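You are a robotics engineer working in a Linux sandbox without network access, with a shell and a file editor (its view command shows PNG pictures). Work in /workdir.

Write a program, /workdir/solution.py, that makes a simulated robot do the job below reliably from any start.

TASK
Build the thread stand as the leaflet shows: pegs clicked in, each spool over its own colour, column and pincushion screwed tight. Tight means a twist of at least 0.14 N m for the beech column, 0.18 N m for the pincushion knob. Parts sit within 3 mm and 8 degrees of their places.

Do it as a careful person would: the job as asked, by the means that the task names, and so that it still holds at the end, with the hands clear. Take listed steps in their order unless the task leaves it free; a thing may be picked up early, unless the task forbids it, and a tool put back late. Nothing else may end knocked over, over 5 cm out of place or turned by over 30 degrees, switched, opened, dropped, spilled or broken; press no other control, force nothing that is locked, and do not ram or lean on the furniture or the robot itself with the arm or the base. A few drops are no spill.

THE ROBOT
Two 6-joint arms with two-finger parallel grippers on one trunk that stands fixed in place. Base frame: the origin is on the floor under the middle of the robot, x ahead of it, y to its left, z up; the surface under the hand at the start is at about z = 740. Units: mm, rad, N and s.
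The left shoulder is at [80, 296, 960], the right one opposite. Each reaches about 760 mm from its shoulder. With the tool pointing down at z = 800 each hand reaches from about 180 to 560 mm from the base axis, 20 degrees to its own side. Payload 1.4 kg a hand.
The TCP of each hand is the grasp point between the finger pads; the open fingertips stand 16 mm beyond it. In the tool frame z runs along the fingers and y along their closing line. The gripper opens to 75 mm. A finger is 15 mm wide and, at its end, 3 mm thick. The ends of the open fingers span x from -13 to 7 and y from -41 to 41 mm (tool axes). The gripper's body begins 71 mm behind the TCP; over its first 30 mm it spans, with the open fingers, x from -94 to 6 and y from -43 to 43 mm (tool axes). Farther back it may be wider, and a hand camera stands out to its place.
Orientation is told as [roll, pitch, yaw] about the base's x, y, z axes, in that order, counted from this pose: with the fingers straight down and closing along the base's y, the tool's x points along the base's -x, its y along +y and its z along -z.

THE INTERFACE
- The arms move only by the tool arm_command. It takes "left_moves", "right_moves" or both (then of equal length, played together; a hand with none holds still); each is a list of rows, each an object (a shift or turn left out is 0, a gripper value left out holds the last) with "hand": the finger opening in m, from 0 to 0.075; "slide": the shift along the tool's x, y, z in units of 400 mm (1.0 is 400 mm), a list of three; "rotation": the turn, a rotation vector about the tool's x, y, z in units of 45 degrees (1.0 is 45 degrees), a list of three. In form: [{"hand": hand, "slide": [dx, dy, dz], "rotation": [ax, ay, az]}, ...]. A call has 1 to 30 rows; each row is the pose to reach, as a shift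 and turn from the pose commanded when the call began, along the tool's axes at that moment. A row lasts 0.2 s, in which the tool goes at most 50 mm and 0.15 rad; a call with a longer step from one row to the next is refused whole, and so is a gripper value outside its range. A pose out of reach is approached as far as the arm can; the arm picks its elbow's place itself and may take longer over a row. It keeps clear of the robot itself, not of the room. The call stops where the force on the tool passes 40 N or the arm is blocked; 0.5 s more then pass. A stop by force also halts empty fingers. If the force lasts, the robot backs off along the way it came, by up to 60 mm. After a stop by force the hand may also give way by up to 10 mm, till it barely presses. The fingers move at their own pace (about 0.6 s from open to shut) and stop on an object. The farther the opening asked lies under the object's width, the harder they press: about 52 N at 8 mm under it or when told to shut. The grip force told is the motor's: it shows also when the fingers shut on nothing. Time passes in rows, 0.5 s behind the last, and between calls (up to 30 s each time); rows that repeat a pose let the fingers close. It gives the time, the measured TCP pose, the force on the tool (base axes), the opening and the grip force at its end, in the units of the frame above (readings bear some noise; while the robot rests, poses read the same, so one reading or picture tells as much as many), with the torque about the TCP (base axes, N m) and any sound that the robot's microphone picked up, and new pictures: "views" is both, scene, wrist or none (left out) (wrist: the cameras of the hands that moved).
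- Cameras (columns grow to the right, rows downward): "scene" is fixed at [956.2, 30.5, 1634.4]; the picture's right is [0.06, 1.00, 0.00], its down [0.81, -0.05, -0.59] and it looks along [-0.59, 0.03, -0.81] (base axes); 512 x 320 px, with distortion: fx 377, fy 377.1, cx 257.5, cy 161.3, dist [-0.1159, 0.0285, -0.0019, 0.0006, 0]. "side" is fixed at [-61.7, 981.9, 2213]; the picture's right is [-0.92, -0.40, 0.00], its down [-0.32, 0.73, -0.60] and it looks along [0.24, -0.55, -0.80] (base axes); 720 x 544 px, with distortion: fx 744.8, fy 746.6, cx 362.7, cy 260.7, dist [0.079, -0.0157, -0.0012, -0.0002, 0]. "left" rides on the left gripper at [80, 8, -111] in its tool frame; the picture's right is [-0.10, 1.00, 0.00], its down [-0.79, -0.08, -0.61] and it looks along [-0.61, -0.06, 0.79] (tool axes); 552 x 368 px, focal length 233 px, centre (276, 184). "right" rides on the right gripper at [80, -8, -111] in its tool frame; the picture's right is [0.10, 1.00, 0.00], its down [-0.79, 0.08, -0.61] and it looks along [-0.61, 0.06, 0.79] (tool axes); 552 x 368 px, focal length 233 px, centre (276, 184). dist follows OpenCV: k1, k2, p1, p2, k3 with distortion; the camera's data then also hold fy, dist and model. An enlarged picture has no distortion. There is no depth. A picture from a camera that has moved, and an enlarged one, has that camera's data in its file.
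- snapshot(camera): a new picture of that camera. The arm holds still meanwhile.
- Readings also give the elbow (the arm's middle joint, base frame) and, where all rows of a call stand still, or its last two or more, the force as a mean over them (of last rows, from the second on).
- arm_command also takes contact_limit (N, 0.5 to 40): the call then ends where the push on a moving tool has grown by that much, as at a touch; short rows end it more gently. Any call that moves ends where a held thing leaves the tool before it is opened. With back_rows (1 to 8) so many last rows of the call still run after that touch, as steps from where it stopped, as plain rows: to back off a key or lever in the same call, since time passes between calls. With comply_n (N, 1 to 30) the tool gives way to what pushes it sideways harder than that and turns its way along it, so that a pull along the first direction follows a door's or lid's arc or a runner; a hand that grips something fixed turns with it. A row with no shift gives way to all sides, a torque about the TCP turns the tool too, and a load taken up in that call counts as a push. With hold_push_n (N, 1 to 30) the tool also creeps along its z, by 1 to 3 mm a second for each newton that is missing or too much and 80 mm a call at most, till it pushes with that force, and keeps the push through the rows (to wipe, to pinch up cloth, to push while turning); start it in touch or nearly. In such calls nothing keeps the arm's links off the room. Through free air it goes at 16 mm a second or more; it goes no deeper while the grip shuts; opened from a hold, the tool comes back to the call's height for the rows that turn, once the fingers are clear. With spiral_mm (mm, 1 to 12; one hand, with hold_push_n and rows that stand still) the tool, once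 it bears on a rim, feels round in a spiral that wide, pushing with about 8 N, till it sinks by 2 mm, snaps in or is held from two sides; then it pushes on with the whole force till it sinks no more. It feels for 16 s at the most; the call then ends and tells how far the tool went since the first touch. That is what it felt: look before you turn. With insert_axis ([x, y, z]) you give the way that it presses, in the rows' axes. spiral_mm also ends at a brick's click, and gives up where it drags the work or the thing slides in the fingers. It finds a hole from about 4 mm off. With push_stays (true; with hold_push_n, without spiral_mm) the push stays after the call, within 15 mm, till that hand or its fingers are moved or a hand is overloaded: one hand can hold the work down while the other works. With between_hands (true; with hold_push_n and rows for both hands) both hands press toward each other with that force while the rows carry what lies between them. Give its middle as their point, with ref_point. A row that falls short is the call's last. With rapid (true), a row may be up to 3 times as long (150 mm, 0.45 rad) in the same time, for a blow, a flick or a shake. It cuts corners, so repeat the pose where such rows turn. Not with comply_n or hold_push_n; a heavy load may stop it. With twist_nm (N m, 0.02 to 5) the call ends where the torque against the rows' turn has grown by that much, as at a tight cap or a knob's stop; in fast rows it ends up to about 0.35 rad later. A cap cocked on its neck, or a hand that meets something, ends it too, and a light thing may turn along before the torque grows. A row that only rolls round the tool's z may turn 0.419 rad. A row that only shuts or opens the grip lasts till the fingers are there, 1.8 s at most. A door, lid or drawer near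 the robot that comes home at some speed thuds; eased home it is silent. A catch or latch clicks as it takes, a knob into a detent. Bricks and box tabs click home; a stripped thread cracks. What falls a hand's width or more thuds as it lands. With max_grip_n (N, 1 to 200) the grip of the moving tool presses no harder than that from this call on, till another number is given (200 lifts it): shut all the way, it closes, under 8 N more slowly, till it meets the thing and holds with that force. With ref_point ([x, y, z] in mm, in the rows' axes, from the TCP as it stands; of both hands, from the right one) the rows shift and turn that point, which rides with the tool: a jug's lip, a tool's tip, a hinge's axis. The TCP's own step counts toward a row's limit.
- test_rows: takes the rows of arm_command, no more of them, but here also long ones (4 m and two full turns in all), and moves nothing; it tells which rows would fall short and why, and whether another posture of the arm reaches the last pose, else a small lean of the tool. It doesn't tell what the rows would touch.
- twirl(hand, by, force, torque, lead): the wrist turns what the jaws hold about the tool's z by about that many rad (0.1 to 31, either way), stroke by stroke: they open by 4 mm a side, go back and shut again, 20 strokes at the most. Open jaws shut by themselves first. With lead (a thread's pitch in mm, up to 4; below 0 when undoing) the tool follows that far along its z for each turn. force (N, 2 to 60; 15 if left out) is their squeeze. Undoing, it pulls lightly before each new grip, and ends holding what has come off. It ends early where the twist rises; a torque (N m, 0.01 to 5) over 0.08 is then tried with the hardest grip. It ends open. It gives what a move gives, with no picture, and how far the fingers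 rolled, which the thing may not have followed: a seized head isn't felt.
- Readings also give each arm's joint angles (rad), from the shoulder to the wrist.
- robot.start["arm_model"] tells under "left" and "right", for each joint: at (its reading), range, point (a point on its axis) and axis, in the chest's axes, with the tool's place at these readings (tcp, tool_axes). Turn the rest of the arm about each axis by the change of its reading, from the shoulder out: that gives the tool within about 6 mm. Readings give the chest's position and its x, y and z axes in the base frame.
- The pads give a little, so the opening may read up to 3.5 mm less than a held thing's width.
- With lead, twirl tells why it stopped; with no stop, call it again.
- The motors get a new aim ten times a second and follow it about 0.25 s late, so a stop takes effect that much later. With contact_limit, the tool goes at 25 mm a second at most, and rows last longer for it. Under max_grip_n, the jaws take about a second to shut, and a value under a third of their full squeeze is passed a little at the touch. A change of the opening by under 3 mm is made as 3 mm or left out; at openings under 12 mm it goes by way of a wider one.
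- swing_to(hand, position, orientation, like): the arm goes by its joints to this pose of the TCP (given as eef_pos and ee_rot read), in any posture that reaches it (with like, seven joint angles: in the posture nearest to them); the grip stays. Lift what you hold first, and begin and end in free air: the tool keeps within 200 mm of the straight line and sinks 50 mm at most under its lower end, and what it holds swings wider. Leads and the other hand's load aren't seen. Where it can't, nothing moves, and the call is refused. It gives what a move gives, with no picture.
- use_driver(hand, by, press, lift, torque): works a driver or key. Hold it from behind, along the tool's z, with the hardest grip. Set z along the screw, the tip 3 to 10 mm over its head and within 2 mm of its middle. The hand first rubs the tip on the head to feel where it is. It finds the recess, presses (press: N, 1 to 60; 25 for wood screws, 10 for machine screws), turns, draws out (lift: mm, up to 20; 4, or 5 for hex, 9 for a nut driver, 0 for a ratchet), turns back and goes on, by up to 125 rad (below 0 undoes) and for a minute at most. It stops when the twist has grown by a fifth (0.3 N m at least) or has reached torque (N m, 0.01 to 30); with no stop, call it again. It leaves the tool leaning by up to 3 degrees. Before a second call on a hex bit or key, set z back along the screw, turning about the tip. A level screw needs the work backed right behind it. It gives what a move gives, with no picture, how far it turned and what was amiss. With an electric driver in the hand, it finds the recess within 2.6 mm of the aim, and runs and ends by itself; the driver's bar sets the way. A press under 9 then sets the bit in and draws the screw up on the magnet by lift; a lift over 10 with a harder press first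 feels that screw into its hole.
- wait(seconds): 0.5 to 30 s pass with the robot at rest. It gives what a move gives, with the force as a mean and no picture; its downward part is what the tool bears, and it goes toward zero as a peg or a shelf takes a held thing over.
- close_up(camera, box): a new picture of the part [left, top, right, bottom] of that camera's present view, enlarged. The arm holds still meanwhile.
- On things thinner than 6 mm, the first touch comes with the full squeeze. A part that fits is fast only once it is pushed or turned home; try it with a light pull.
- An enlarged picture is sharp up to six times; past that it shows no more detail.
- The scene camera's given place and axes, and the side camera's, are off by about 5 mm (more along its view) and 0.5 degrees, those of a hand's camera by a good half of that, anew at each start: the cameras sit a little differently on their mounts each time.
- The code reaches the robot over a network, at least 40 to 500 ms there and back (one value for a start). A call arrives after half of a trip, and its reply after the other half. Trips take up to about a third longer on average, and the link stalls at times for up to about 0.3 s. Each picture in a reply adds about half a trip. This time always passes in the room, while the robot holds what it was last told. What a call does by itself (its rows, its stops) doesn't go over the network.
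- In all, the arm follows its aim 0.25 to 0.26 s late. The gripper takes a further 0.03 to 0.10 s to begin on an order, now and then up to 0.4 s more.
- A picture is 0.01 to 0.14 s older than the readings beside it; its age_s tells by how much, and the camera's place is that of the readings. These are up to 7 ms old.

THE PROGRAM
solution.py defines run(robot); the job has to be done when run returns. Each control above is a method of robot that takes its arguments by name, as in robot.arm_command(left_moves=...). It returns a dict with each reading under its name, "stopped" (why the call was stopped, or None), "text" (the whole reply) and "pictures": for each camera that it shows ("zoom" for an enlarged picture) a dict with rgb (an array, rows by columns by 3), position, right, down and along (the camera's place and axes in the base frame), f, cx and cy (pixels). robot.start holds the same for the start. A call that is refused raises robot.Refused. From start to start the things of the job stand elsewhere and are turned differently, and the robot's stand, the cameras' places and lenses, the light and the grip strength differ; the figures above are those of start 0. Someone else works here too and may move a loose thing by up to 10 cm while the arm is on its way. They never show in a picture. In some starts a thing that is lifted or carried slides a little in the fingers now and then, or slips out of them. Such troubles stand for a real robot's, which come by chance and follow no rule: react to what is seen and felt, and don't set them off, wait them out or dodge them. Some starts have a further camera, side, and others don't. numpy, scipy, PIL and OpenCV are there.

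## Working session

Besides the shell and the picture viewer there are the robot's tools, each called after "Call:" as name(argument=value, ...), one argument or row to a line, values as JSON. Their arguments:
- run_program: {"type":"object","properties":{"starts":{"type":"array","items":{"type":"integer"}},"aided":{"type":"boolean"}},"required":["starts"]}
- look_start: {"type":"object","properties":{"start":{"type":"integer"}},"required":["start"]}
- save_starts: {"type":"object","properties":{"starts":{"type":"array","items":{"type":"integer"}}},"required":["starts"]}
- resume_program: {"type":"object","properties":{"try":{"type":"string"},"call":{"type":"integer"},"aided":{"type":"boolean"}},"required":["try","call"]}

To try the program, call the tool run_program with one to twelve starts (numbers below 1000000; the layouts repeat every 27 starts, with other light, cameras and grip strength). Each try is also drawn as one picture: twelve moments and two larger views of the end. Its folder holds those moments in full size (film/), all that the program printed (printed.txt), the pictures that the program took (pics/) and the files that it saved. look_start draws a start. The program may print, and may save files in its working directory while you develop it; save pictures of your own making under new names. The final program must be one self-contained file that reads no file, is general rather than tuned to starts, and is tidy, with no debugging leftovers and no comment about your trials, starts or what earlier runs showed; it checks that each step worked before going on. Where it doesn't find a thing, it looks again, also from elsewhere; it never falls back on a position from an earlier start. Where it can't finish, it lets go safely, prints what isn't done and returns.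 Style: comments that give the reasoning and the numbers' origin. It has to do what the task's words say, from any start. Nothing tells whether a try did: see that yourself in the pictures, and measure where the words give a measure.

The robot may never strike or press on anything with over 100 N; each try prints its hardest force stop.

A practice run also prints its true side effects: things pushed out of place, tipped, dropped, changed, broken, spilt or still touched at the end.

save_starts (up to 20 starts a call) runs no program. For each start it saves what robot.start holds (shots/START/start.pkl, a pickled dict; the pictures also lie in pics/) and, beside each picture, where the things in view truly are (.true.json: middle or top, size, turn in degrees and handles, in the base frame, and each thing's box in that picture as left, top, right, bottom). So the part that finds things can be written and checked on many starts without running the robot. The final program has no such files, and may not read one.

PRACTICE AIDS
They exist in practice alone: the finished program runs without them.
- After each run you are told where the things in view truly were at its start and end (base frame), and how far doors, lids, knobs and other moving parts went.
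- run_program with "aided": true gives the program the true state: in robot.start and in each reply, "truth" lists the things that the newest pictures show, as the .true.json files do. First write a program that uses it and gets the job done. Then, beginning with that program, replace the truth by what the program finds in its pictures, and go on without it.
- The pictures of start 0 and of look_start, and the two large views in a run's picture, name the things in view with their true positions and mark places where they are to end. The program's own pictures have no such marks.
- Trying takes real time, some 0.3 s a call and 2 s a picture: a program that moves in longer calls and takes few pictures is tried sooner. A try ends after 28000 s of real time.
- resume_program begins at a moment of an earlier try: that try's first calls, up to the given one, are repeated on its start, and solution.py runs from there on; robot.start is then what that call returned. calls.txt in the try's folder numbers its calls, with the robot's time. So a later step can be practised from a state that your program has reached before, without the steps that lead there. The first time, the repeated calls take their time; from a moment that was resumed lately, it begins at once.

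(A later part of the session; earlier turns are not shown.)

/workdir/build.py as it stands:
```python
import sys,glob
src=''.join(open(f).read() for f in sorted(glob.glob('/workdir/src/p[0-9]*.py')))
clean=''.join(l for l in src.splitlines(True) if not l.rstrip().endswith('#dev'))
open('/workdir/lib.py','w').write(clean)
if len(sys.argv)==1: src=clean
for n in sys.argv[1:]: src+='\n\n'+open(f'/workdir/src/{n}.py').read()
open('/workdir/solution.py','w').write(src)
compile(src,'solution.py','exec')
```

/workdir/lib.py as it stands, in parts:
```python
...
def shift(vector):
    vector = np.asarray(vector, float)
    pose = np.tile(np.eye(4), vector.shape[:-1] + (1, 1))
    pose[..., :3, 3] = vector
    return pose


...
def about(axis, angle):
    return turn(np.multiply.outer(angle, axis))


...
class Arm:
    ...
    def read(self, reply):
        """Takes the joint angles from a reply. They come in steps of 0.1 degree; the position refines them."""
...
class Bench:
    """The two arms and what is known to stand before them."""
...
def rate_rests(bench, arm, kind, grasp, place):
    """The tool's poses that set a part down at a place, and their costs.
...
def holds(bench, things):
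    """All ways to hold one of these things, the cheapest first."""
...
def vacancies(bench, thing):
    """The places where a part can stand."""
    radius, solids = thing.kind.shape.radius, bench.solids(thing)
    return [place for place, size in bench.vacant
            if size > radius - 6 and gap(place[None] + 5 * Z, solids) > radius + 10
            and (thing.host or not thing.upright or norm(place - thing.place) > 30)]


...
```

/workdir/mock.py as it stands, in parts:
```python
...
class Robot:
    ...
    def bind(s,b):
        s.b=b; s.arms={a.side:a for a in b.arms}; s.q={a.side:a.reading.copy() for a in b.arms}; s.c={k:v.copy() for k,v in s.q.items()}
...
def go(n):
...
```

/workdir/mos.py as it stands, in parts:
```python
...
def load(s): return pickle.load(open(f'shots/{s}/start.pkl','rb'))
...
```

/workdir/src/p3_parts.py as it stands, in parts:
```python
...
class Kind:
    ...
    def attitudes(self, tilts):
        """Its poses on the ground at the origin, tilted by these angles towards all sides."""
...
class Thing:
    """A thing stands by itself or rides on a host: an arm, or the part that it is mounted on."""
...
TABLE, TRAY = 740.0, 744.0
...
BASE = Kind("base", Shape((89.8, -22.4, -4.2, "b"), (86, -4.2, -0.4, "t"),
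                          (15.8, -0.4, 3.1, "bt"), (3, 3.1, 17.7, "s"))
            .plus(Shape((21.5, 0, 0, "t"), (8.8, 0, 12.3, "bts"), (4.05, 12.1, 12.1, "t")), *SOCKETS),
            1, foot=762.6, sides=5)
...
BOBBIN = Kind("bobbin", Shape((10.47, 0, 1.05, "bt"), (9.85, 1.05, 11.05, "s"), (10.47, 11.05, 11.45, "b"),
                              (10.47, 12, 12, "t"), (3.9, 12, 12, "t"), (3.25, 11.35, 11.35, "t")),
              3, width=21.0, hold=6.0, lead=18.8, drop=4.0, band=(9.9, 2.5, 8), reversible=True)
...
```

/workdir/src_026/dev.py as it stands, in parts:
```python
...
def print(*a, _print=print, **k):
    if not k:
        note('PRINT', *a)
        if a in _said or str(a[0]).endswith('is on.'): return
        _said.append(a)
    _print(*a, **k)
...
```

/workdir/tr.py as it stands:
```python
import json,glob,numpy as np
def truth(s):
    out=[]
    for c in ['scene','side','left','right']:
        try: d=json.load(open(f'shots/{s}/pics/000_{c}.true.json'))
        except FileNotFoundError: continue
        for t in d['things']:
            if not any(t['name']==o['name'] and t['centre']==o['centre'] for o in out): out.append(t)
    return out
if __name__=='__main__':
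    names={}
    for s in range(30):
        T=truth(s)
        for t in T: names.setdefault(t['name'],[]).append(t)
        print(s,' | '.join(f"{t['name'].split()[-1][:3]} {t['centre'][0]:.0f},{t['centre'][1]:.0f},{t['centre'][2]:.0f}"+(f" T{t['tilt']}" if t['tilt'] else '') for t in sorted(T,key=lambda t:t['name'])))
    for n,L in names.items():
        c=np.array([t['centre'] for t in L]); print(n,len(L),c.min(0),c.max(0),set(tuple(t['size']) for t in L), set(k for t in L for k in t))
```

```bash
cd /workdir && cat src/p3_parts.py src/p4_vision.py
```

```text
# ---------------------------------------------------------------------------------------- the parts

class Shape:
    """A thing as upright cylinders: rows of x, y, radius, bottom, top, each with its marks.

    The marks say which edges show in a picture: t the top rim, f its far half (a rounded rim shows little
    or no edge on its near side), b the bottom rim, s the two sides, d the outline of a dome. A cylinder
    without height is a hole's mouth or a painted disc.
    """

    def __init__(self, *layers):
        self.solids = np.array([(0, 0, *layer[:3]) for layer in layers], float).reshape(-1, 5)
        self.marks = [layer[3] for layer in layers]

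    def plus(self, other, *places):
        """This shape together with a copy of another at each place."""
        whole = Shape()
        whole.solids = np.vstack([self.solids] + [other.solids + (x, y, 0, z, z) for x, y, z in places])
        whole.marks = self.marks + other.marks * len(places)
        return whole

    @classmethod
    def of(cls, things, frame):
        """The shape of several upright things together, in the axes of a frame."""
        whole = cls()
        whole.solids = np.vstack([Thing(thing.kind, inv(frame) @ thing.pose).solids() for thing in things])
        whole.marks = [marks for thing in things for marks in thing.kind.shape.marks]
        return whole

    @property
    def radius(self):
        return (norm(self.solids[:, :2], axis=1) + self.solids[:, 2]).max()

    @property
    def top(self):
        return self.solids[:, 4].max()

    def rims(self):
        """Points round the top and the bottom of each cylinder."""
        return np.vstack([np.c_[(x, y) + circle(radius, int(radius) + 4), np.full(int(radius) + 4, z)]
                          for x, y, radius, bottom, top in self.solids for z in (bottom, top)])

    def edges(self, eye, step):
        """Points, step apart, on the edges as seen from eye, and the edges' directions there."""
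        found = []
        for (x, y, radius, bottom, top), marks in zip(self.solids, self.marks):
            count = max(10, int(2 * np.pi * radius / step))
            ring = np.c_[circle(1.0, count), np.zeros(count)]
            towards = eye - (x, y, bottom)
            for mark, z, arc in (("b", bottom, ring), ("t", top, ring), ("f", top, ring[ring @ towards < radius])):
                if mark in marks:
                    found.append(((x, y, z) + radius * arc, np.cross(Z, arc)))
            if "s" in marks and norm(towards[:2]) > 1.2 * radius:
                count = max(2, int(0.7 * (top - bottom) / step))
                rise = np.outer((np.arange(count) + 0.5) / count * (top - bottom), Z)
                for side in (1, -1):
                    angle = np.arctan2(towards[1], towards[0]) + side * np.arccos(radius / norm(towards[:2]))
                    foot = np.array([x + radius * np.cos(angle), y + radius * np.sin(angle), bottom])
                    found.append((foot + rise, np.tile(side * Z, (count, 1))))
            if "d" in marks:
                # Scaled to a unit ball, the outline is the circle where the sight lines touch.
                scale = np.array([radius, radius, top - bottom])
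                far = norm(towards / scale)
                axes = np.linalg.svd((towards / scale)[None])[2]
                points = towards / scale / far ** 2 + np.sqrt(1 - 1 / far ** 2) * ring[:, :2] @ axes[1:]
                upper = points[:, 2] > 0
                found.append(((x, y, bottom) + points[upper] * scale, np.cross(towards / scale, points[upper]) * scale))
        directions = np.vstack([directions for _, directions in found])
        return np.vstack([points for points, _ in found]), directions / norm(directions, axis=1)[:, None]


def blocked(points, eye, solids):
    """Which sight lines from the points to eye pass through one of the upright cylinders."""
    solids = solids[solids[:, 4] > solids[:, 3]] + (0, 0, -0.15, 0.15, -0.15)   # no face hides its own rim
    sight = eye - points
    offset = points[:, None, :2] - solids[:, :2]
    flat = (sight[:, :2] ** 2).sum(1)[:, None] + 1e-9
    middle = -(offset * sight[:, None, :2]).sum(2) / flat
    square = middle ** 2 - ((offset ** 2).sum(2) - solids[:, 2] ** 2) / flat
    half = np.sqrt(np.maximum(square, 0))
    low, high = ((solids[:, column] - points[:, 2:]) / (sight[:, 2:] + 1e-9) for column in (3, 4))
    enters = np.maximum(np.maximum(middle - half, np.minimum(low, high)), 0)
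    leaves = np.minimum(np.minimum(middle + half, np.maximum(low, high)), 1)
    return (enters < leaves).any(1)


def gap(points, solids):
    """The least distance from a cloud of points (or from each of a stack of clouds) to the cylinders."""
    least = np.full(points.shape[:-2], 1000.0)
    for x, y, radius, bottom, top in solids:
        beside = np.hypot(points[..., 0] - x, points[..., 1] - y) - radius
        beyond = np.maximum(points[..., 2] - top, bottom - points[..., 2])
        distance = np.hypot(np.maximum(beside, 0), np.maximum(beyond, 0)) + np.minimum(np.maximum(beside, beyond), 0)
        least = np.minimum(least, distance.min(-1))
    return least


class Kind:
    """What is the same for all things of one sort."""

    def __init__(self, name, shape, count, width=0.0, hold=0.0, lead=0.0, drop=0.0, twist=0.0,
                 foot=743.0, sides=0, band=None, reversible=False):
        self.name, self.shape, self.count = name, shape, count
        self.width, self.hold = width, hold      # across where it is gripped; how high the pads take it
        self.lead, self.drop = lead, drop        # how high over its seat it meets its pin, and is let go
        self.reach = shape.top - hold + 19       # how far the fingers go down round it
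        self.twist = twist                       # what counts as tight, if it is screwed on
        self.foot = foot                         # the height in the room at which it stands
        self.sides = sides                       # in how many positions it looks alike; 0 for round things
        self.band = band                         # radius, bottom and top of its coloured part
        self.reversible = reversible             # either end may be up

    def least_turn(self, angle):
        """The least turn that looks the same on it as this one."""
        return np.angle(np.exp(1j * self.sides * angle)) / max(self.sides, 1)

    def attitudes(self, tilts):
        """Its poses on the ground at the origin, tilted by these angles towards all sides."""
        spins = about(Z, np.arange(0, 2 * np.pi / self.sides, 0.5) if self.sides else np.zeros(1))
        poses = []
        for tilt in tilts:
            ways = np.arange(0, 2 * np.pi if tilt else 0.1, np.pi / (6 if self.shape.top < 30 else 12))
            if self.reversible and tilt == np.pi / 2:
                ways = ways[ways < np.pi - 0.01]
            if self is PEG and tilt == np.pi / 2:
                tilt += np.arctan((9 - 3.5) / 48)            # a peg lies on its collar and its tip
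            pose = about(Y, tilt) @ shift(-self.shape.top / 2 * Z)
            pose[2, 3] -= carry(pose, self.shape.rims())[:, 2].min()
            poses.extend((about(Z, ways)[:, None] @ pose @ spins).reshape(-1, 4, 4))
        return np.array(poses)


class Thing:
    """A thing stands by itself or rides on a host: an arm, or the part that it is mounted on."""

    def __init__(self, kind, pose, colour=None):
        self.kind, self.colour = kind, colour
        self.host, self.own = None, pose          # own is the pose in the host's axes
        self.home = None                          # where it belongs in those axes, once it is mounted
        self.slots = None                         # its place among the calibration's unknowns
        self.failed = []                          # the closing lines of the grips that didn't get it

    def __str__(self):
        return f"{self.colour} {self.kind.name}" if self.colour else self.kind.name

    @property
    def pose(self):
        return self.own if self.host is None else self.host.pose @ self.own

    @pose.setter
    def pose(self, pose):
        self.own = pose if self.host is None else inv(self.host.pose) @ pose

    def attach(self, host):
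        pose, self.host, self.slots = self.pose, host, None
        self.pose = pose

    @property
    def mounted(self):
        return isinstance(self.host, Thing)

    @property
    def place(self):
        return self.pose[:3, 3]

    @property
    def middle(self):
        return carry(self.pose, self.kind.shape.top / 2 * Z[None])[0]

    @property
    def upright(self):
        return tilt_of(self.pose) < 0.1

    def solids(self):
        """Its cylinders in the room; a thing that lies is covered by a row of upright ones."""
        solids, pose, bulge = self.kind.shape.solids, self.pose, 0
        if not self.upright:
            solids = np.array([(x, y, radius, z, z) for x, y, radius, bottom, top in solids
                               for z in np.linspace(bottom, top, int((top - bottom) / max(radius, 4)) + 2)])
            bulge = solids[:, 2] * np.sin(tilt_of(pose))
        low, high = (carry(pose, solids[:, [0, 1, column]]) for column in (3, 4))
        return np.c_[low[:, :2], solids[:, 2], low[:, 2] - bulge, high[:, 2] + bulge]


# The sizes were measured in close pictures from several sides. A part's origin is the middle of its
# foot; the base's is the middle of its top face.
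TABLE, TRAY = 740.0, 744.0
HOME = 3.0                                 # a part that stands less than this above its seat is home
WORK_AREA = ((160, 760), (-660, 660))      # in x and y: as far as the arms reach on the table
# The discs' and threads' colours in the hand cameras, as logarithms of red and of blue over green.
HUES = {"red": (0.97, -0.27), "yellow": (0.22, -1.05), "green": (-0.3, -0.41), "blue": (-0.36, 0.3), "white": (0.02, -0.03)}
SOCKETS = np.c_[circle(62.0, 5), np.zeros(5)]
SHELF_PINS = np.c_[circle(35.0, 3), np.zeros(3)]

BASE = Kind("base", Shape((89.8, -22.4, -4.2, "b"), (86, -4.2, -0.4, "t"),
                          (15.8, -0.4, 3.1, "bt"), (3, 3.1, 17.7, "s"))
            .plus(Shape((21.5, 0, 0, "t"), (8.8, 0, 12.3, "bts"), (4.05, 12.1, 12.1, "t")), *SOCKETS),
            1, foot=762.6, sides=5)
COLUMN = Kind("column", Shape((13.5, 0, 8, "bs"), (13.5, 8, 62.6, "bs"), (13.5, 62.6, 70.6, "bts"),
                              (2.85, 70.6, 102.5, "bs"), (1.85, 102.5, 104.5, "t")),
              1, width=27.0, hold=42.0, lead=14.4, drop=4.5, twist=0.14)
PEG = Kind("peg", Shape((4, 0, 11.1, ""), (8.92, 11.1, 18.7, "bfs"), (4, 18.7, 64, "s"), (2.43, 64, 67.2, "tf")),
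           5, width=8.0, hold=30.0, lead=11.0, foot=746.8)
SPOOL = Kind("spool", Shape((14.95, 0, 3, "bt"), (14.48, 5.8, 37, "bs"), (14.95, 37, 39, "b"),
                            (14.95, 40, 40, "t"), (5.52, 40, 40, "t"), (4.57, 39.05, 39.05, "t")),
             5, width=29.0, hold=25.0, lead=48.2, drop=4.0, band=(14.5, 9, 33), reversible=True)
SHELF = Kind("shelf", Shape((47, 0, 6.9, "bt"), (11, 6.9, 22, "bts"), (3.8, 22, 22, "t"))
             .plus(Shape((2.57, 6.9, 23, "s"), (1.67, 23, 25.7, "t")), *SHELF_PINS),
             1, width=22.0, hold=17.0, lead=34.0, drop=2.0, sides=3)
BOBBIN = Kind("bobbin", Shape((10.47, 0, 1.05, "bt"), (9.85, 1.05, 11.05, "s"), (10.47, 11.05, 11.45, "b"),
                              (10.47, 12, 12, "t"), (3.9, 12, 12, "t"), (3.25, 11.35, 11.35, "t")),
              3, width=21.0, hold=6.0, lead=18.8, drop=4.0, band=(9.9, 2.5, 8), reversible=True)
CUSHION = Kind("pincushion", Shape((12, 0, 3.7, ""), (20, 3.7, 17.8, "bts"), (19, 17.8, 24.7, "b"), (19.4, 21.7, 38.7, "d")),
               1, width=40.0, hold=13.0, lead=12.0, drop=5.5, twist=0.18, band=(19.4, 21, 28))
PARTS = (COLUMN, PEG, SPOOL, SHELF, BOBBIN, CUSHION)


# ---------------------------------------------------------------------------------------- the hand's bulk
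# In the tool's axes, from the robot's description and from pictures of one hand taken by the other.

FINGER_Z = (15.5, 0, -10, -20, -26, -44, -56)
FINGER_FRONT = (-6, -19, -28, -38, -45, -68, -90)
FINGER_BACK = 6.0                                      # this edge is straight
FINGER_THICK = (3, 6, 7.5, 12, 15, 27, 27)
BOXES = (((-94, 10), (-45, 45), (-150, -60)),          # the gripper's body
         ((10, 70), (-10, 10), (-135, -118)),          # the camera's bracket
         ((62, 108), (-30, 30), (-143, -98)))          # the camera


class Fingertips(Shape):
    """The outline of both fingertips as their own camera sees them."""

    CORNERS = np.array([(4.85, 7.15, -10.3), (5, 2.57, 14.85), (4.25, 0.05, 15.05), (-6.2, 0, 14.85), (-20.65, 0, -1.45)])
    radius, top = 20.0, 15.0

    def __init__(self, opening):
        super().__init__()
        corners = self.CORNERS + opening / 2 * Y
        self.lines = [line for side in (corners, corners * (1, -1, 1)) for line in zip(side, side[1:])]

    def edges(self, eye, step):
        counts = [max(3, int(norm(end - start) / step)) for start, end in self.lines]
        return (np.vstack([np.linspace(*line, 2 * count + 1)[1::2] for line, count in zip(self.lines, counts)]),
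                np.repeat([(end - start) / norm(end - start) for start, end in self.lines], counts, axis=0))


def finger_points(opening, step=6.0):
    points = []
    for z in np.linspace(FINGER_Z[0], FINGER_Z[-1], int(72 / step) + 1):
        front, thick = (np.interp(-z, np.negative(FINGER_Z), values) for values in (FINGER_FRONT, FINGER_THICK))
        across = np.linspace(0, thick, int(thick / step / 1.5) + 2) + opening / 2
        layer = grid(np.linspace(FINGER_BACK, front, int((FINGER_BACK - front) / step) + 2), across, [z])
        rim = np.isin(layer[:, 0], (FINGER_BACK, front)) | np.isin(layer[:, 1], across[[0, -1]])
        points.append(layer[rim])
    return np.vstack(points)


def box_points(limits, step=11.0):
    points = grid(*(np.linspace(low, high, int((high - low) / step) + 2) for low, high in limits))
    return points[(points[:, 2] == limits[2][1]) | np.isin(points[:, 0], limits[0])]


@lru_cache(maxsize=32)
def hand_points(opening):
    finger = finger_points(opening)
    return np.vstack([finger, finger * (1, -1, 1), *map(box_points, BOXES)])


def hand_faces(opening):
    """The faces of the convex pieces that can stand in the hand camera's sight."""
    finger = finger_points(opening, 12.0)
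    pieces = [piece * (1, side, 1) for side in (1, -1) for piece in (finger[finger[:, 2] > -21], finger[finger[:, 2] < -19])]
    pieces.append(grid((-94, 12), (-62, 62), (-150, -68)))
    return [np.unique(ConvexHull(piece).equations.round(6), axis=0) for piece in pieces]


def behind_hand(points, eye, faces):
    """Which sight lines, in the tool's axes, pass through the hand."""
    hidden = np.zeros(len(points), bool)
    for planes in faces:
        start, end = points @ planes[:, :3].T + planes[:, 3] - 0.3, eye @ planes[:, :3].T + planes[:, 3] - 0.3
        crossing = start / (start - end + 1e-12)
        enters = np.where(start > 0, np.where(end > 0, np.inf, crossing), 0).max(1)
        leaves = np.where((end > 0) & (start <= 0), crossing, 1).min(1)
        hidden |= enters < leaves
    return hidden


# ---------------------------------------------------------------------------------------- seeing

class Sighting:
    """A fitted pose with its covariance, and the share of the model's edges that the picture bears out."""

    def __init__(self, pose, covariance, support, coverage):
        self.pose, self.covariance, self.support, self.coverage = pose, covariance, support, coverage
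        self.quality = support * min(1.0, coverage / 0.85)


class View:
    """A picture of a hand camera, with the arm's state when it was taken."""

    def __init__(self, arm, rgb, focal, centre):
        self.arm, self.rgb, self.focal, self.centre = arm, rgb, focal, centre
        self.q, self.faces = arm.q, hand_faces(arm.opening)
        self.size = np.array(rgb.shape[1::-1])
        # Edges are weighed against the brightness round them; the 25 keeps the grain in the darks down.
        self.image = cv2.GaussianBlur(rgb.astype(np.float32) + 25, (0, 0), 0.8)
        self.grain = None
        self.refresh()

    @classmethod
    def take(cls, arm, points):
        """An enlarged picture that just holds these points of the room."""
        local = carry(inv(arm.tool() @ arm.true_lens(arm.errors)), points)
        pixels = np.clip(local[:, :2] / np.maximum(local[:, 2:], 1) * arm.focal + arm.centre, 0, arm.size)
        half = arm.size / 2 * np.clip((np.ptp(pixels, axis=0) / arm.size).max(), 1 / 6, 1)   # sharp up to six times
        middle = np.clip((pixels.min(0) + pixels.max(0)) / 2, half, arm.size - half)
        box = np.round(np.r_[middle - half, middle + half]).astype(int).tolist()
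        picture = arm.robot.close_up(camera=arm.side, box=box)["pictures"]["zoom"]
        return cls(arm, np.asarray(picture["rgb"]), picture["f"], np.array([picture["cx"], picture["cy"]]))

    def refresh(self):
        """Places the camera by the calibration as it now stands."""
        self.tool = self.arm.tool(self.q)
        self.camera = self.tool @ self.arm.true_lens(self.arm.errors)
        self.eye = self.camera[:3, 3]

    def reduced(self, point, pixels_per_mm):
        """The same view, no finer than so many pixels to a millimetre at a point."""
        scale = pixels_per_mm * norm(point - self.eye) / self.focal
        if scale > 0.9:
            return self
        view = View.__new__(View)
        view.__dict__.update(self.__dict__, focal=self.focal * scale, centre=self.centre * scale, grain=None)
        view.image = cv2.GaussianBlur(cv2.resize(self.image, None, fx=scale, fy=scale, interpolation=cv2.INTER_AREA), (0, 0), 0.7)
        view.size = np.array(view.image.shape[1::-1])
        return view

    def project(self, points):
        local = (points - self.eye) @ self.camera[:3, :3]
        return local[..., :2] / np.maximum(local[..., 2:], 1) * self.focal + self.centre - 0.5

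    def sample(self, image, pixels, border=cv2.BORDER_REPLICATE):
        flat = pixels.astype(np.float32).reshape(len(pixels), -1, 2)
        return cv2.remap(image, flat, None, cv2.INTER_LINEAR, borderMode=border).reshape(*pixels.shape[:-1], -1)

    def shows(self, points, solids=None):
        """Which points lie in the picture, and neither behind the hand nor behind the cylinders."""
        pixels = self.project(points)
        seen = (pixels > 3).all(1) & (pixels < self.size - 4).all(1)
        to_tool = inv(self.tool)
        seen &= ~behind_hand(carry(to_tool, points), carry(to_tool, self.eye[None])[0], self.faces)
        return seen if solids is None else seen & ~blocked(points, self.eye, solids)

    def hue(self, points, solids):
        """The colour at those of the points that show, as logarithms of red and blue over green; or None."""
        points = points[self.shows(points, solids)]
        if len(points) < 3:
            return None
        red, green, blue = np.log(self.sample(self.image, self.project(points))).T
        return np.median([red - green, blue - green], axis=1) - self.arm.cast

    def band_hue(self, kind, pose, solids):
        """The colour of a part's thread or velvet."""
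        radius, bottom, top = kind.band
        eye = carry(inv(pose), self.eye[None])[0]
        angles, heights = grid(np.arctan2(eye[1], eye[0]) + span(0.75, 0.25), np.linspace(bottom, top, 5)).T
        points = np.c_[radius * np.cos(angles), radius * np.sin(angles), heights]
        return self.hue(carry(pose, points[~blocked(points, eye, kind.shape.solids)]), solids)

    def outline(self, shape, pose, spacing):
        """The edge points of a shape that it doesn't hide itself, in its axes, with their normals in the picture."""
        eye = carry(inv(pose), self.eye[None])[0]
        points, directions = shape.edges(eye, spacing * norm(eye) / self.focal)
        keep = ~blocked(points, eye, shape.solids[["d" not in marks for marks in shape.marks]])
        points, directions = points[keep], directions[keep]
        along = self.project(carry(pose, points + 0.05 * directions)) - self.project(carry(pose, points))
        return points, along[:, ::-1] * (1, -1) / (norm(along, axis=1)[:, None] + 1e-12)

    def edges_across(self, pixels, normals, reach):
        """The edges that cross each normal within reach pixels: how far out, and how clear (0 to 1)."""
        steps = np.arange(-reach - 2, reach + 3.0)
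        lines = pixels[:, None] + steps[:, None] * normals[:, None]
        sideways = (normals[:, ::-1] * (1, -1))[:, None]
        profile = sum(self.sample(self.image, lines + offset * sideways) for offset in (-2, 0, 2)) / 3
        slope = (profile[:, 2:] - profile[:, :-2]) / 2 / profile.mean(1, keepdims=True)
        grey = slope.mean(2)
        # Changes of hue count double: shadows change the brightness alone.
        strength = np.sqrt(grey ** 2 + 4 * ((slope - grey[..., None]) ** 2).mean(2))
        before, peak, after = strength[:, :-2], strength[:, 1:-1], strength[:, 2:]
        offsets = steps[2:-2] + np.clip(0.5 * (before - after) / np.minimum(before - 2 * peak + after, -1e-9), -0.5, 0.5)
        return offsets, ((peak > before) & (peak >= after)) * peak ** 2 / (peak ** 2 + 0.03 ** 2)

    def fit(self, shape, pose, spreads, solids=None, reaches=(6, 3, 3), expected=None):
        """Moves a shape from a first pose onto the picture's edges.

        spreads (a covariance of shift and turn) says how far it may stray from the expected pose.
        """
        expected = pose if expected is None else expected
        prior = inv(spreads)
        for reach in reaches:
            points, normals = self.outline(shape, pose, 5.0)
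            seen = self.shows(carry(pose, points), solids)
            if seen.sum() < 12:
                return Sighting(pose, spreads, 0.0, 0.0)
            points, normals = points[seen], normals[seen]
            pixels = self.project(carry(pose, points))
            offsets, clarity = self.edges_across(pixels, normals, reach)
            rows = np.arange(len(points))
            # Each point follows the clearest edge near it, and "near" narrows from round to round.
            for near in np.geomspace(0.6 * reach, max(0.2 * reach, 0.6), 5):
                places = carry(pose, points)
                errors = offsets - ((self.project(places) - pixels) * normals).sum(1)[:, None]
                weights = clarity * np.exp(-0.5 * (errors / near) ** 2)
                best = weights.argmax(1)
                weights, errors = weights[rows, best], errors[rows, best]
                local = (places - self.eye) @ self.camera[:3, :3]
                pull = np.c_[normals, -(normals * local[:, :2]).sum(1) / local[:, 2]] * self.focal / local[:, 2:]
                pull = pull @ self.camera[:3, :3].T
                slope = np.c_[pull, np.cross(places - pose[:3, 3], pull)]
                weighted = slope.T * weights / 4                     # neighbouring points err alike
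                covariance = inv(weighted @ slope + prior)
                pose = displaced(pose, covariance @ (weighted @ errors - prior @ difference(pose, expected)))
        return Sighting(pose, covariance, weights.mean(), seen.mean())

    def scan(self, shape, pose, offsets, solids=None):
        """How well the picture's edges run along a shape's outline (up to 0.5), for each shift of its pose."""
        if self.grain is None:
            smooth = cv2.GaussianBlur(np.log(self.image), (0, 0), 1.0)
            across, down = (cv2.Sobel(smooth, -1, *order) / 8 for order in ((1, 0), (0, 1)))
            across, down = (2 * slope - slope.mean(2, keepdims=True) for slope in (across, down))
            xx, xy, yy = (across * across).mean(2), (across * down).mean(2), (down * down).mean(2)
            self.grain = cv2.GaussianBlur(np.dstack([xx - yy, 2 * xy]) / (xx + yy + 0.015 ** 2)[..., None], (0, 0), 1.2)
        points, normals = self.outline(shape, pose, 5.0)
        points = carry(pose, points)
        seen = self.shows(points, solids)
        if seen.sum() <= 0.3 * len(seen):
            return np.zeros(len(offsets))
        pick = np.flatnonzero(seen)[::seen.sum() // 150 + 1]
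        doubled = np.c_[normals[pick, 0] ** 2 - normals[pick, 1] ** 2, 2 * normals[pick, 0] * normals[pick, 1]]
        grain = self.sample(self.grain, self.project(points[pick] + offsets[:, None]), cv2.BORDER_CONSTANT)
        return np.einsum("ijk,jk->i", grain, doubled) / len(pick) / 2


def spread(shift_mm, turn_rad):
    """A covariance of shift and turn from spreads, given for all three axes alike or for each."""
    return np.diag(np.r_[np.broadcast_to(shift_mm, 3), np.broadcast_to(turn_rad, 3)] ** 2.0)


def peaks(scores, places, apart, count):
    """The indices of the best scores whose places lie apart."""
    scores, best = scores.copy(), []
    while len(best) < count and scores.max() > 0:
        best.append(scores.argmax())
        scores[norm(places - places[best[-1]], axis=1) < apart] = 0
    return best


def search(view, shape, starts, offsets, spreads, solids, expected=None, tries=3):
    """The best fit of a shape among the start poses shifted by the offsets.

    The spreads count from the expected pose or, if there is none, from each pose that is tried.
    """
    # Finer than 4.5 pixels to a millimetre, a picture only adds the facets and the grain of things.
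    coarse, middling, fine = (view.reduced(starts[0][:3, 3], pixels)
                              for pixels in (sharpness(shape), 1.6 * sharpness(shape), 4.5))
    scores = np.concatenate([coarse.scan(shape, start, offsets, solids) for start in starts])
    poses = (shift(offsets) @ np.array(starts)[:, None]).reshape(-1, 4, 4)
    landmarks = carry(poses, np.array([[0, 0, 0], [0, 0, shape.top]])).reshape(-1, 6)
    anchors = poses if expected is None else [expected] * len(poses)
    best, expected = Sighting(starts[0], spreads, 0.0, 0.0), anchors[0]
    for index in peaks(scores, landmarks, 5 / sharpness(shape), tries):
        rough = coarse.fit(shape, poses[index], spreads, solids, (6, 4), anchors[index])
        sighting = middling.fit(shape, rough.pose, spreads, solids, (4, 3), anchors[index])
        if sighting.support > best.support:
            best, expected = sighting, anchors[index]
    # A flange has two edges a millimetre apart, and the fit may have settled on the wrong one.
    ray = best.pose[:3, 3] - view.eye
    starts = shift(np.vstack([np.outer((0, -0.8, 0.8), view.camera[:3, 1]), np.outer((-2, 2), ray / norm(ray))])) @ best.pose
    return max((fine.fit(shape, start, spreads, solids, (5, 3, 3), expected) for start in starts),
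               key=lambda sighting: sighting.support)


def sharpness(shape):
    """Pixels to a millimetre for a search: enough for the outline, too few for the thread's texture."""
    return float(np.clip(40 / shape.radius, 0.7, 2.0))


def sweep(view, kind, attitudes, solids, count):
    """The best sightings of a kind of thing, in any of these attitudes, anywhere on the table in a view."""
    shape, step = kind.shape, 2.5 / sharpness(kind.shape)
    # The outline is worked out once for each tile of 40 mm, and shifted about within it.
    cells = round(40 / step)
    offsets = grid(*[(np.arange(cells) - (cells - 1) / 2) * step] * 2, [0])
    tiles = grid(*(np.arange(low, high, cells * step) for low, high in WORK_AREA), [kind.foot if tilt_of(attitudes[0]) < 0.1 else TRAY - 1])
    pixels = view.project(tiles + shape.top / 2 * Z)
    tiles = tiles[(pixels > -20).all(1) & (pixels < view.size + 20).all(1) & (gap(tiles[:, None], solids) > -25)]
    if not len(tiles):
        return []
    coarse = view.reduced(tiles.mean(0), sharpness(shape))
    starts = (shift(tiles)[:, None] @ attitudes).reshape(-1, 4, 4)
    scores = np.concatenate([coarse.scan(shape, start, offsets, solids) for start in starts])
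    middles = (carry(starts, np.array([[0, 0, shape.top / 2]])) + offsets).reshape(-1, 3)
    scores[gap(middles[:, None] * (1, 1, 0) + (TRAY + 8) * Z, solids) < 0.7 * min(shape.radius, shape.top)] = 0
    sightings = []
    for index in peaks(scores, middles, 8, count):
        start = shift(offsets[index % len(offsets)]) @ starts[index // len(offsets)]
        spreads = spread((10, 10, 3), (0.03, 0.03, 0.3) if tilt_of(start) < 0.1 else 0.2)
        rough = coarse.fit(shape, start, spreads, solids, (5, 3))
        sightings.append(view.fit(shape, rough.pose, spreads, solids, (4, 3), start))
    return sightings
```

```bash
cd /workdir && cat mock.py && python3 build.py dev && time python3 mock.py 17 2>&1 | tail -25 && python3 - <<'E'
from tr import truth
for s in (17,10,3,18):
    for t in truth(s):
        if 'pink' in t['name'] or 'base' in t['name']: print(s, t['name'][:30], t['centre'], t.get('yaw'), t.get('tilt'))
E
```

```text
import sys,pickle,time,os
os.environ['OMP_NUM_THREADS']=os.environ['OPENBLAS_NUM_THREADS']='1'
import lib
from lib import *
from tr import truth
np.set_printoptions(linewidth=200,suppress=True,precision=1)
V='-v' in sys.argv
class Robot:
    class Refused(Exception): pass
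    def __init__(s,n):
        s.start=pickle.load(open(f'shots/{n}/start.pkl','rb')); s.t=0; s.n=0; s.w={'left':75,'right':75}; s.mz=.15; s.text=''; s.worst=99
    def bind(s,b):
        s.b=b; s.arms={a.side:a for a in b.arms}; s.q={a.side:a.reading.copy() for a in b.arms}; s.c={k:v.copy() for k,v in s.q.items()}
    def reply(s):
        r=dict(stopped=None,text=s.text,clock=s.t); s.n+=1
        for k,a in s.arms.items():
            q=s.q[k]; P=a.mount@chain(q)
            r[k+'_joint angles']=[-a.sign*q[0],q[1],0,q[2],q[3],a.sign*q[4]+np.pi/2,a.sign*q[5]]
            r[k+'_eef_pos']=P[:3,3]; r[k+'_ee_rot']=Rotation.from_matrix((P@DOWN)[:3,:3]).as_euler('xyz'); r[k+'_width']=s.w[k]; r[k+'_force']=[0,0,0]; r[k+'_moment']=[0,0,s.mz]
        return r
    def swing_to(s,hand,**kw): s.c[hand]=s.q[hand].copy(); s.t+=1; return s.reply()
    def arm_command(s,**kw):
        k='left' if 'left_moves' in kw else 'right'; rows=kw[k+'_moves']; P0=chain(s.c[k]); a=s.arms[k]
        assert 1<=len(rows)<=30
        last=np.zeros(6)
        for r in rows:
            st=np.r_[np.array(r['slide'])*400,np.array(r['rotation'])*np.pi/4]
            d=difference(displaced(np.eye(4),st),displaced(np.eye(4),last)); last=st
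            assert norm(d[:3])<50 and norm(d[3:])<.15,d
            c=s.c[k]=unchain(P0@displaced(np.eye(4),st)); s.q[k]=np.clip(s.q[k],c-Arm.LAG*.95,c+Arm.LAG*.95)
            if 'hand' in r: s.w[k]=r['hand']*1000
        s.t+=.2*len(rows)+.9
        return s.reply()
def go(n):
    r=Robot(n); B=Bench(r); r.bind(B); log=[]
    def survey(b):
        T=truth(n); cols=list(HUES); b.discs=list(HUES)
        for t in T:
            if 'base' in t['name']: b.base.pose=shift([*t['centre'][:2],BASE.foot])@about(Z,np.radians(t['yaw']-90)); continue
            kind=[k for s,k in (('column',COLUMN),('peg',PEG),('shelf',SHELF),('cotton',SPOOL),('pink',BOBBIN)) if s in t['name']][0]
            if t['tilt']>5: pose=shift([*t['centre'][:2],t['foot_top_z'][0]])@about(Z,np.radians(t['yaw']))@kind.attitudes([np.radians(min(t['tilt'],180-t['tilt']))])[0]
            else: pose=shift([*t['centre'][:2],t['foot_top_z'][0]])@about(Z,np.radians(t['yaw']+90))
            b.things.append(Thing(kind,pose,cols.pop() if kind is SPOOL else None))
        S=np.mean([t.place for t in b.things if t.kind is SPOOL],0)
        b.things.append(Thing(CUSHION,max((shift([S[0]+x,S[1]+y,744]) for x in (-60,0,60) for y in (-90,-40,0)),key=lambda P:min(gap(P[None,:3,3]+5*Z,b.solids()),40))))
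        b.leaflet=b.base.place[0]+190; b.floor=TRAY+30; b.surveyed=True
        log.append('n%d'%len(b.things))
    lib.survey=survey; lib.Bench=lambda robot:B
    B.spot=lambda *a:True; B.spot_base=lambda *a:True; B.gauge=lambda arm:None
    B.inspect=lambda arm,part,high=0:0.0
    def shut(arm,kind): arm.relax(0); r.w[arm.side]=arm.opening=kind.width-1.3; r.k=getattr(r,'k',0)+1; r.mz=.6 if r.k%11==0 else .15; return True
    lib.shut=shut; lib.click_in=lambda *a:True
    def nohunt(*a): raise Setback('hunt')
    lib.hunt=nohunt
    def wrap(name,fmt):
        f=ORIG[name]
        def g(*a):
            out=f(*a); log.append(fmt(out,*a)); return out
        setattr(lib,name,g)
    wrap('pick',lambda o,b,h:'%s%s%d'%(h.thing.kind.name[:2],h.arm.side[0].upper(),round(np.degrees(h.lean))))
    wrap('turn_base',lambda o,b,c,a:'TURN%d'%np.degrees(a)); wrap('set_down',lambda o,*a:'REST')
    wrap('best_stroke',lambda o,*a:'[%s%d:%d]'%(o[0].side[0].upper(),round(np.degrees(o[1])),np.degrees(o[2]-o[3])))
    f=ORIG['rate_places']
    def put(b,arm,seat):
        log.append('(%.1f)'%f(b,arm,seat.kind,arm.held.own,seat.pose)[1].min()); ORIG['put'](b,arm,seat)
    lib.put=put
    lib.print=lambda s:log.append('<'+s+'>') if V or ' is on' not in s else None
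    t0=time.time(); lib.run(r)
    print(n,'t=%d calls %d cpu %d'%(r.t,r.n,time.time()-t0),' '.join(log),flush=True)
ORIG=dict(vars(lib))
for n in sys.argv[1:]:
    if n!='-v': go(int(n))
17 t=869 calls 282 cpu 26 n17 coL20 (0.0) [L10:171] peL20 (0.0) peL20 (0.0) peL0 (0.1) peL10 (0.0) peL0 (0.1) spR0 (0.0) spR0 (0.1) spR0 (0.0) spR0 (0.0) spR0 (0.0) shL20 (0.0) boR0 (1.5) boR0 (1.5) <Setback: no way is found to bring the bobbin to its place.> <Setback: no way is found to bring the bobbin to its place.> <Setback: no way is found to bring the bobbin to its place.> <Setback: no way is found to bring the bobbin to its place.> <Setback: no way is found to bring the bobbin to its place.> <Setback: no way is found to bring the bobbin to its place.> <Setback: no way is found to bring the bobbin to its place.> <Setback: no way is found to bring the bobbin to its place.> <Setback: no way is found to bring the bobbin to its place.> <Setback: no way is found to bring the bobbin to its place.> <Setback: no way is found to bring the bobbin to its place.> <Setback: no way is found to bring the bobbin to its place.> <Setback: no way is found to bring the bobbin to its place.> <Setback: no way is found to bring the bobbin to its place.> <Not done: bobbin, pincushion.>
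17 thread stand base [349.0, -93.0, 760.0] -135.0 0
17 pink bobbin [507.0, -225.0, 750.0] 166.0 90
17 pink bobbin [481.0, -418.0, 750.0] -180.0 0
17 pink bobbin [574.0, -370.0, 750.0] -77.0 0
10 thread stand base [427.0, -64.0, 760.0] -12.0 0
10 pink bobbin [656.0, -182.0, 750.0] -169.0 90
10 pink bobbin [546.0, -294.0, 750.0] 104.0 0
10 pink bobbin [611.0, -366.0, 750.0] 79.0 0
3 thread stand base [498.0, 3.0, 760.0] 45.0 0
3 pink bobbin [658.0, -179.0, 754.0] 154.0 31
3 pink bobbin [619.0, -327.0, 750.0] 73.0 0
3 pink bobbin [479.0, -272.0, 750.0] -80.0 0
18 thread stand base [443.0, 106.0, 760.0] -31.0 0
18 pink bobbin [403.0, -57.0, 754.0] -156.0 30
18 pink bobbin [453.0, -278.0, 750.0] 156.0 0
18 pink bobbin [614.0, -191.0, 750.0] -5.0 0
real	0m27.313s
user	0m26.284s
sys	0m0.654s
```

```bash
cd /workdir && ls shots/17 shots/17/pics 2>/dev/null; python3 - <<'E'
from tr import truth
import json,glob
for t in truth(17): print(t['name'][:30], t['centre'], t.get('yaw'), t.get('tilt'), t.get('foot_top_z'), t.get('size'))
import pickle, numpy as np, cv2
ims=[]
for s in (17,10,3,18):
    st=pickle.load(open(f'shots/{s}/start.pkl','rb'))
    p=st['pictures']['right']; im=np.array(p['rgb'])[:,:,::-1]
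    ims.append(cv2.resize(im[:260],None,fx=1.6,fy=1.6,interpolation=cv2.INTER_CUBIC))
cv2.imwrite('v/m.png',np.vstack([np.hstack(ims[:2]),np.hstack(ims[2:])]))
E
```

```text
shots/17:
pics
start.pkl

shots/17/pics:
000_left.json
000_left.png
000_left.true.json
000_right.json
000_right.png
000_right.true.json
000_scene.json
000_scene.png
000_scene.true.json
000_side.json
000_side.png
000_side.true.json
thread stand base [349.0, -93.0, 760.0] -135.0 0 [740.0, 780.0] [180.0, 180.0, 40.0]
cotton spool [476.0, -370.0, 764.0] 89.0 0 [744.0, 784.0] [30.0, 29.0, 40.0]
cotton spool [441.0, -264.0, 764.0] 19.0 0 [744.0, 784.0] [30.0, 29.0, 40.0]
cotton spool [373.0, -439.0, 764.0] -5.0 0 [744.0, 784.0] [30.0, 29.0, 40.0]
cotton spool [422.0, -431.0, 764.0] -58.0 0 [744.0, 784.0] [30.0, 29.0, 40.0]
cotton spool [477.0, -472.0, 764.0] 157.0 0 [744.0, 784.0] [30.0, 29.0, 40.0]
bobbin shelf [571.0, 148.0, 757.0] -71.0 0 [744.0, 770.0] [94.0, 94.0, 26.0]
pink bobbin [507.0, -225.0, 750.0] 166.0 90 [736.0, 763.0] [21.0, 21.0, 12.0]
pink bobbin [481.0, -418.0, 750.0] -180.0 0 [744.0, 756.0] [21.0, 21.0, 12.0]
pink bobbin [574.0, -370.0, 750.0] -77.0 0 [744.0, 756.0] [21.0, 21.0, 12.0]
beech column [589.0, 278.0, 796.0] -91.0 0 [744.0, 848.0] [27.0, 27.0, 104.0]
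spool peg [390.0, 288.0, 780.0] -91.0 0 [747.0, 814.0] [18.0, 18.0, 67.0]
spool peg [387.0, 203.0, 780.0] -91.0 0 [747.0, 814.0] [18.0, 18.0, 67.0]
spool peg [385.0, 118.0, 780.0] -91.0 0 [747.0, 814.0] [18.0, 18.0, 67.0]
spool peg [469.0, 246.0, 780.0] -91.0 0 [747.0, 814.0] [18.0, 18.0, 67.0]
spool peg [466.0, 156.0, 780.0] -91.0 0 [747.0, 814.0] [18.0, 18.0, 67.0]
```

View /workdir/v/m.png

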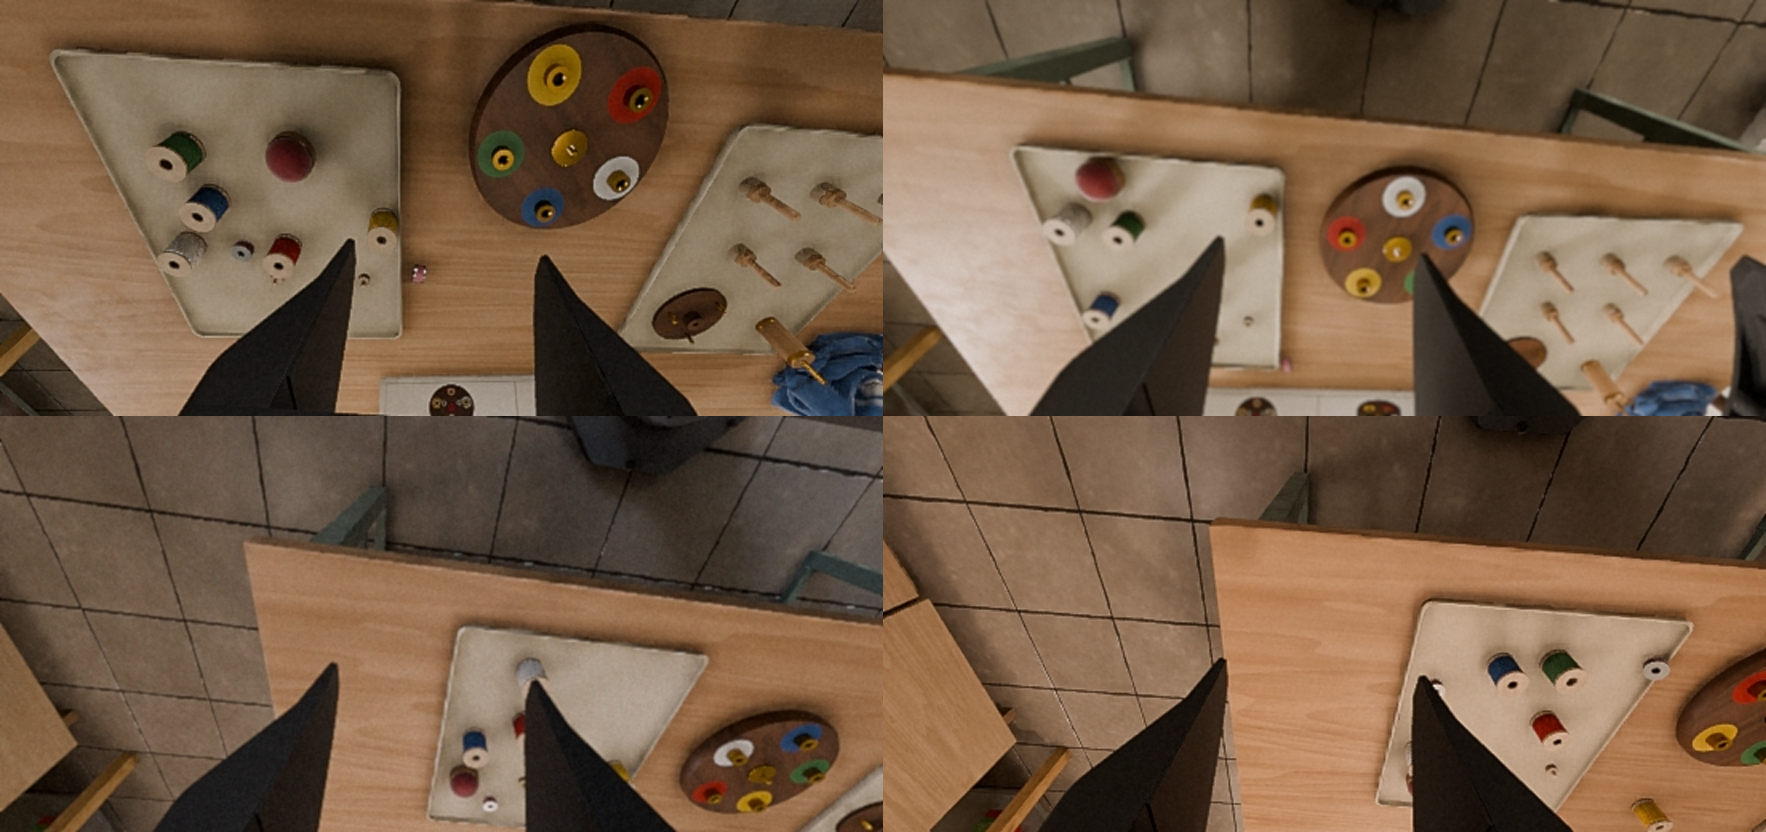

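```bash
cd /workdir && cat > l1.py <<'E'
import sys; sys.argv=['x']
exec(open('mock.py').read())
def setup(n):
    r=Robot(n); B=Bench(r); r.bind(B)
    B.base.pose=shift([349,-93,BASE.foot]); B.leaflet=349+190; B.floor=TRAY+30
    return B
B=setup(17)
for yaw in range(0,180,15):
    th=Thing(BOBBIN, shift([507,-225,740])@about(Z,np.radians(yaw))@BOBBIN.attitudes([np.pi/2])[0])
    B.things=[B.base,th]
    H=holds(B,[th])
    print(yaw,[(h.arm.side[0],round(np.degrees(h.lean)),round(h.cost,1),round(rate_rests(B,h.arm,BOBBIN,h.grasp,np.array([441,-264,744.]))[1].min(),1)) for h in H])
E
python3 l1.py
```

```text
0 [('r', -50, np.float64(3.9), np.float64(2.0)), ('r', -60, np.float64(4.8), np.float64(2.4)), ('r', -70, np.float64(6.3), np.float64(inf))]
15 [('r', -50, np.float64(3.9), np.float64(2.0)), ('r', -60, np.float64(4.8), np.float64(2.4)), ('r', -70, np.float64(6.3), np.float64(inf))]
30 [('r', -50, np.float64(3.9), np.float64(2.0)), ('r', -60, np.float64(4.8), np.float64(2.4)), ('r', -70, np.float64(6.3), np.float64(inf))]
45 [('r', -50, np.float64(3.9), np.float64(2.0)), ('r', -60, np.float64(4.8), np.float64(2.4)), ('r', -70, np.float64(6.3), np.float64(inf))]
60 [('r', -50, np.float64(4.0), np.float64(2.0)), ('r', -60, np.float64(4.8), np.float64(2.4)), ('r', -70, np.float64(6.4), np.float64(inf)), ('r', 70, np.float64(10.8), np.float64(2.0))]
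75 [('r', -50, np.float64(4.0), np.float64(2.0)), ('r', -60, np.float64(4.9), np.float64(2.4)), ('r', -70, np.float64(6.4), np.float64(inf)), ('r', 70, np.float64(7.9), np.float64(2.0)), ('r', 60, np.float64(8.0), np.float64(1.3))]
90 [('r', -50, np.float64(4.1), np.float64(2.0)), ('r', -60, np.float64(5.0), np.float64(2.4)), ('r', -70, np.float64(6.5), np.float64(inf)), ('r', 70, np.float64(7.0), np.float64(2.0)), ('r', 60, np.float64(7.6), np.float64(1.3))]
105 [('r', -60, np.float64(5.0), np.float64(2.4)), ('r', -50, np.float64(6.0), np.float64(2.0)), ('r', -70, np.float64(6.5), np.float64(inf)), ('r', 70, np.float64(7.1), np.float64(2.0)), ('r', 60, np.float64(7.6), np.float64(1.3))]
120 [('r', -60, np.float64(4.9), np.float64(2.4)), ('r', -70, np.float64(6.4), np.float64(inf)), ('r', 70, np.float64(7.4), np.float64(2.0))]
135 [('r', -60, np.float64(4.9), np.float64(2.4)), ('r', -70, np.float64(6.4), np.float64(inf)), ('r', 70, np.float64(10.5), np.float64(2.0))]
150 [('r', -60, np.float64(4.8), np.float64(2.4)), ('r', -70, np.float64(6.3), np.float64(inf))]
165 [('r', -60, np.float64(4.8), np.float64(2.4)), ('r', -70, np.float64(6.3), np.float64(inf))]
```

```bash
cd /workdir && cat > l1.py <<'E'
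import sys; sys.argv=['x']
exec(open('mock.py').read())
so=lib.stop_over
def dbg(bench,seats,options):
    print([(h.arm.side[0],round(np.degrees(h.lean)),round(h.cost,1)) for h in options])
    th=[t for t in bench.things if t.kind is BOBBIN and not t.mounted][0]
    print(th.pose, vacancies(bench,th))
    for h in options:
        print([float(round(rate_rests(bench,h.arm,BOBBIN,h.grasp,p)[1].min(),1)) for p in vacancies(bench,th)])
    pickle.dump(th.pose,open('v/th.pkl','wb'))
    for dz in (0,2,4,6):
        th.pose=shift(2*Z*(dz>0))@th.pose
        print(dz,[(h.arm.side[0],round(np.degrees(h.lean)),float(round(h.cost,1))) for h in holds(bench,[th])])
    sys.exit()
lib.stop_over=dbg
go(17)
E
python3 l1.py
```

```text
[('r', -70, np.float64(7.3))]
[[  -0.    -0.2   -1.   512.8]
 [   0.    -1.     0.2 -226.5]
 [  -1.     0.     0.   746.5]
 [   0.     0.     0.     1. ]] [array([589., 278., 744.]), array([ 373., -439.,  744.]), array([ 476., -370.,  744.]), array([ 441., -264.,  744.]), array([ 422., -431.,  744.]), array([ 477., -472.,  744.]), array([571., 148., 744.])]
[inf, inf, inf, inf, inf, inf, inf]
0 [('r', -70, 7.3)]
2 [('r', -70, 6.8)]
4 [('r', -70, 6.7)]
6 [('r', -70, 6.7)]
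```

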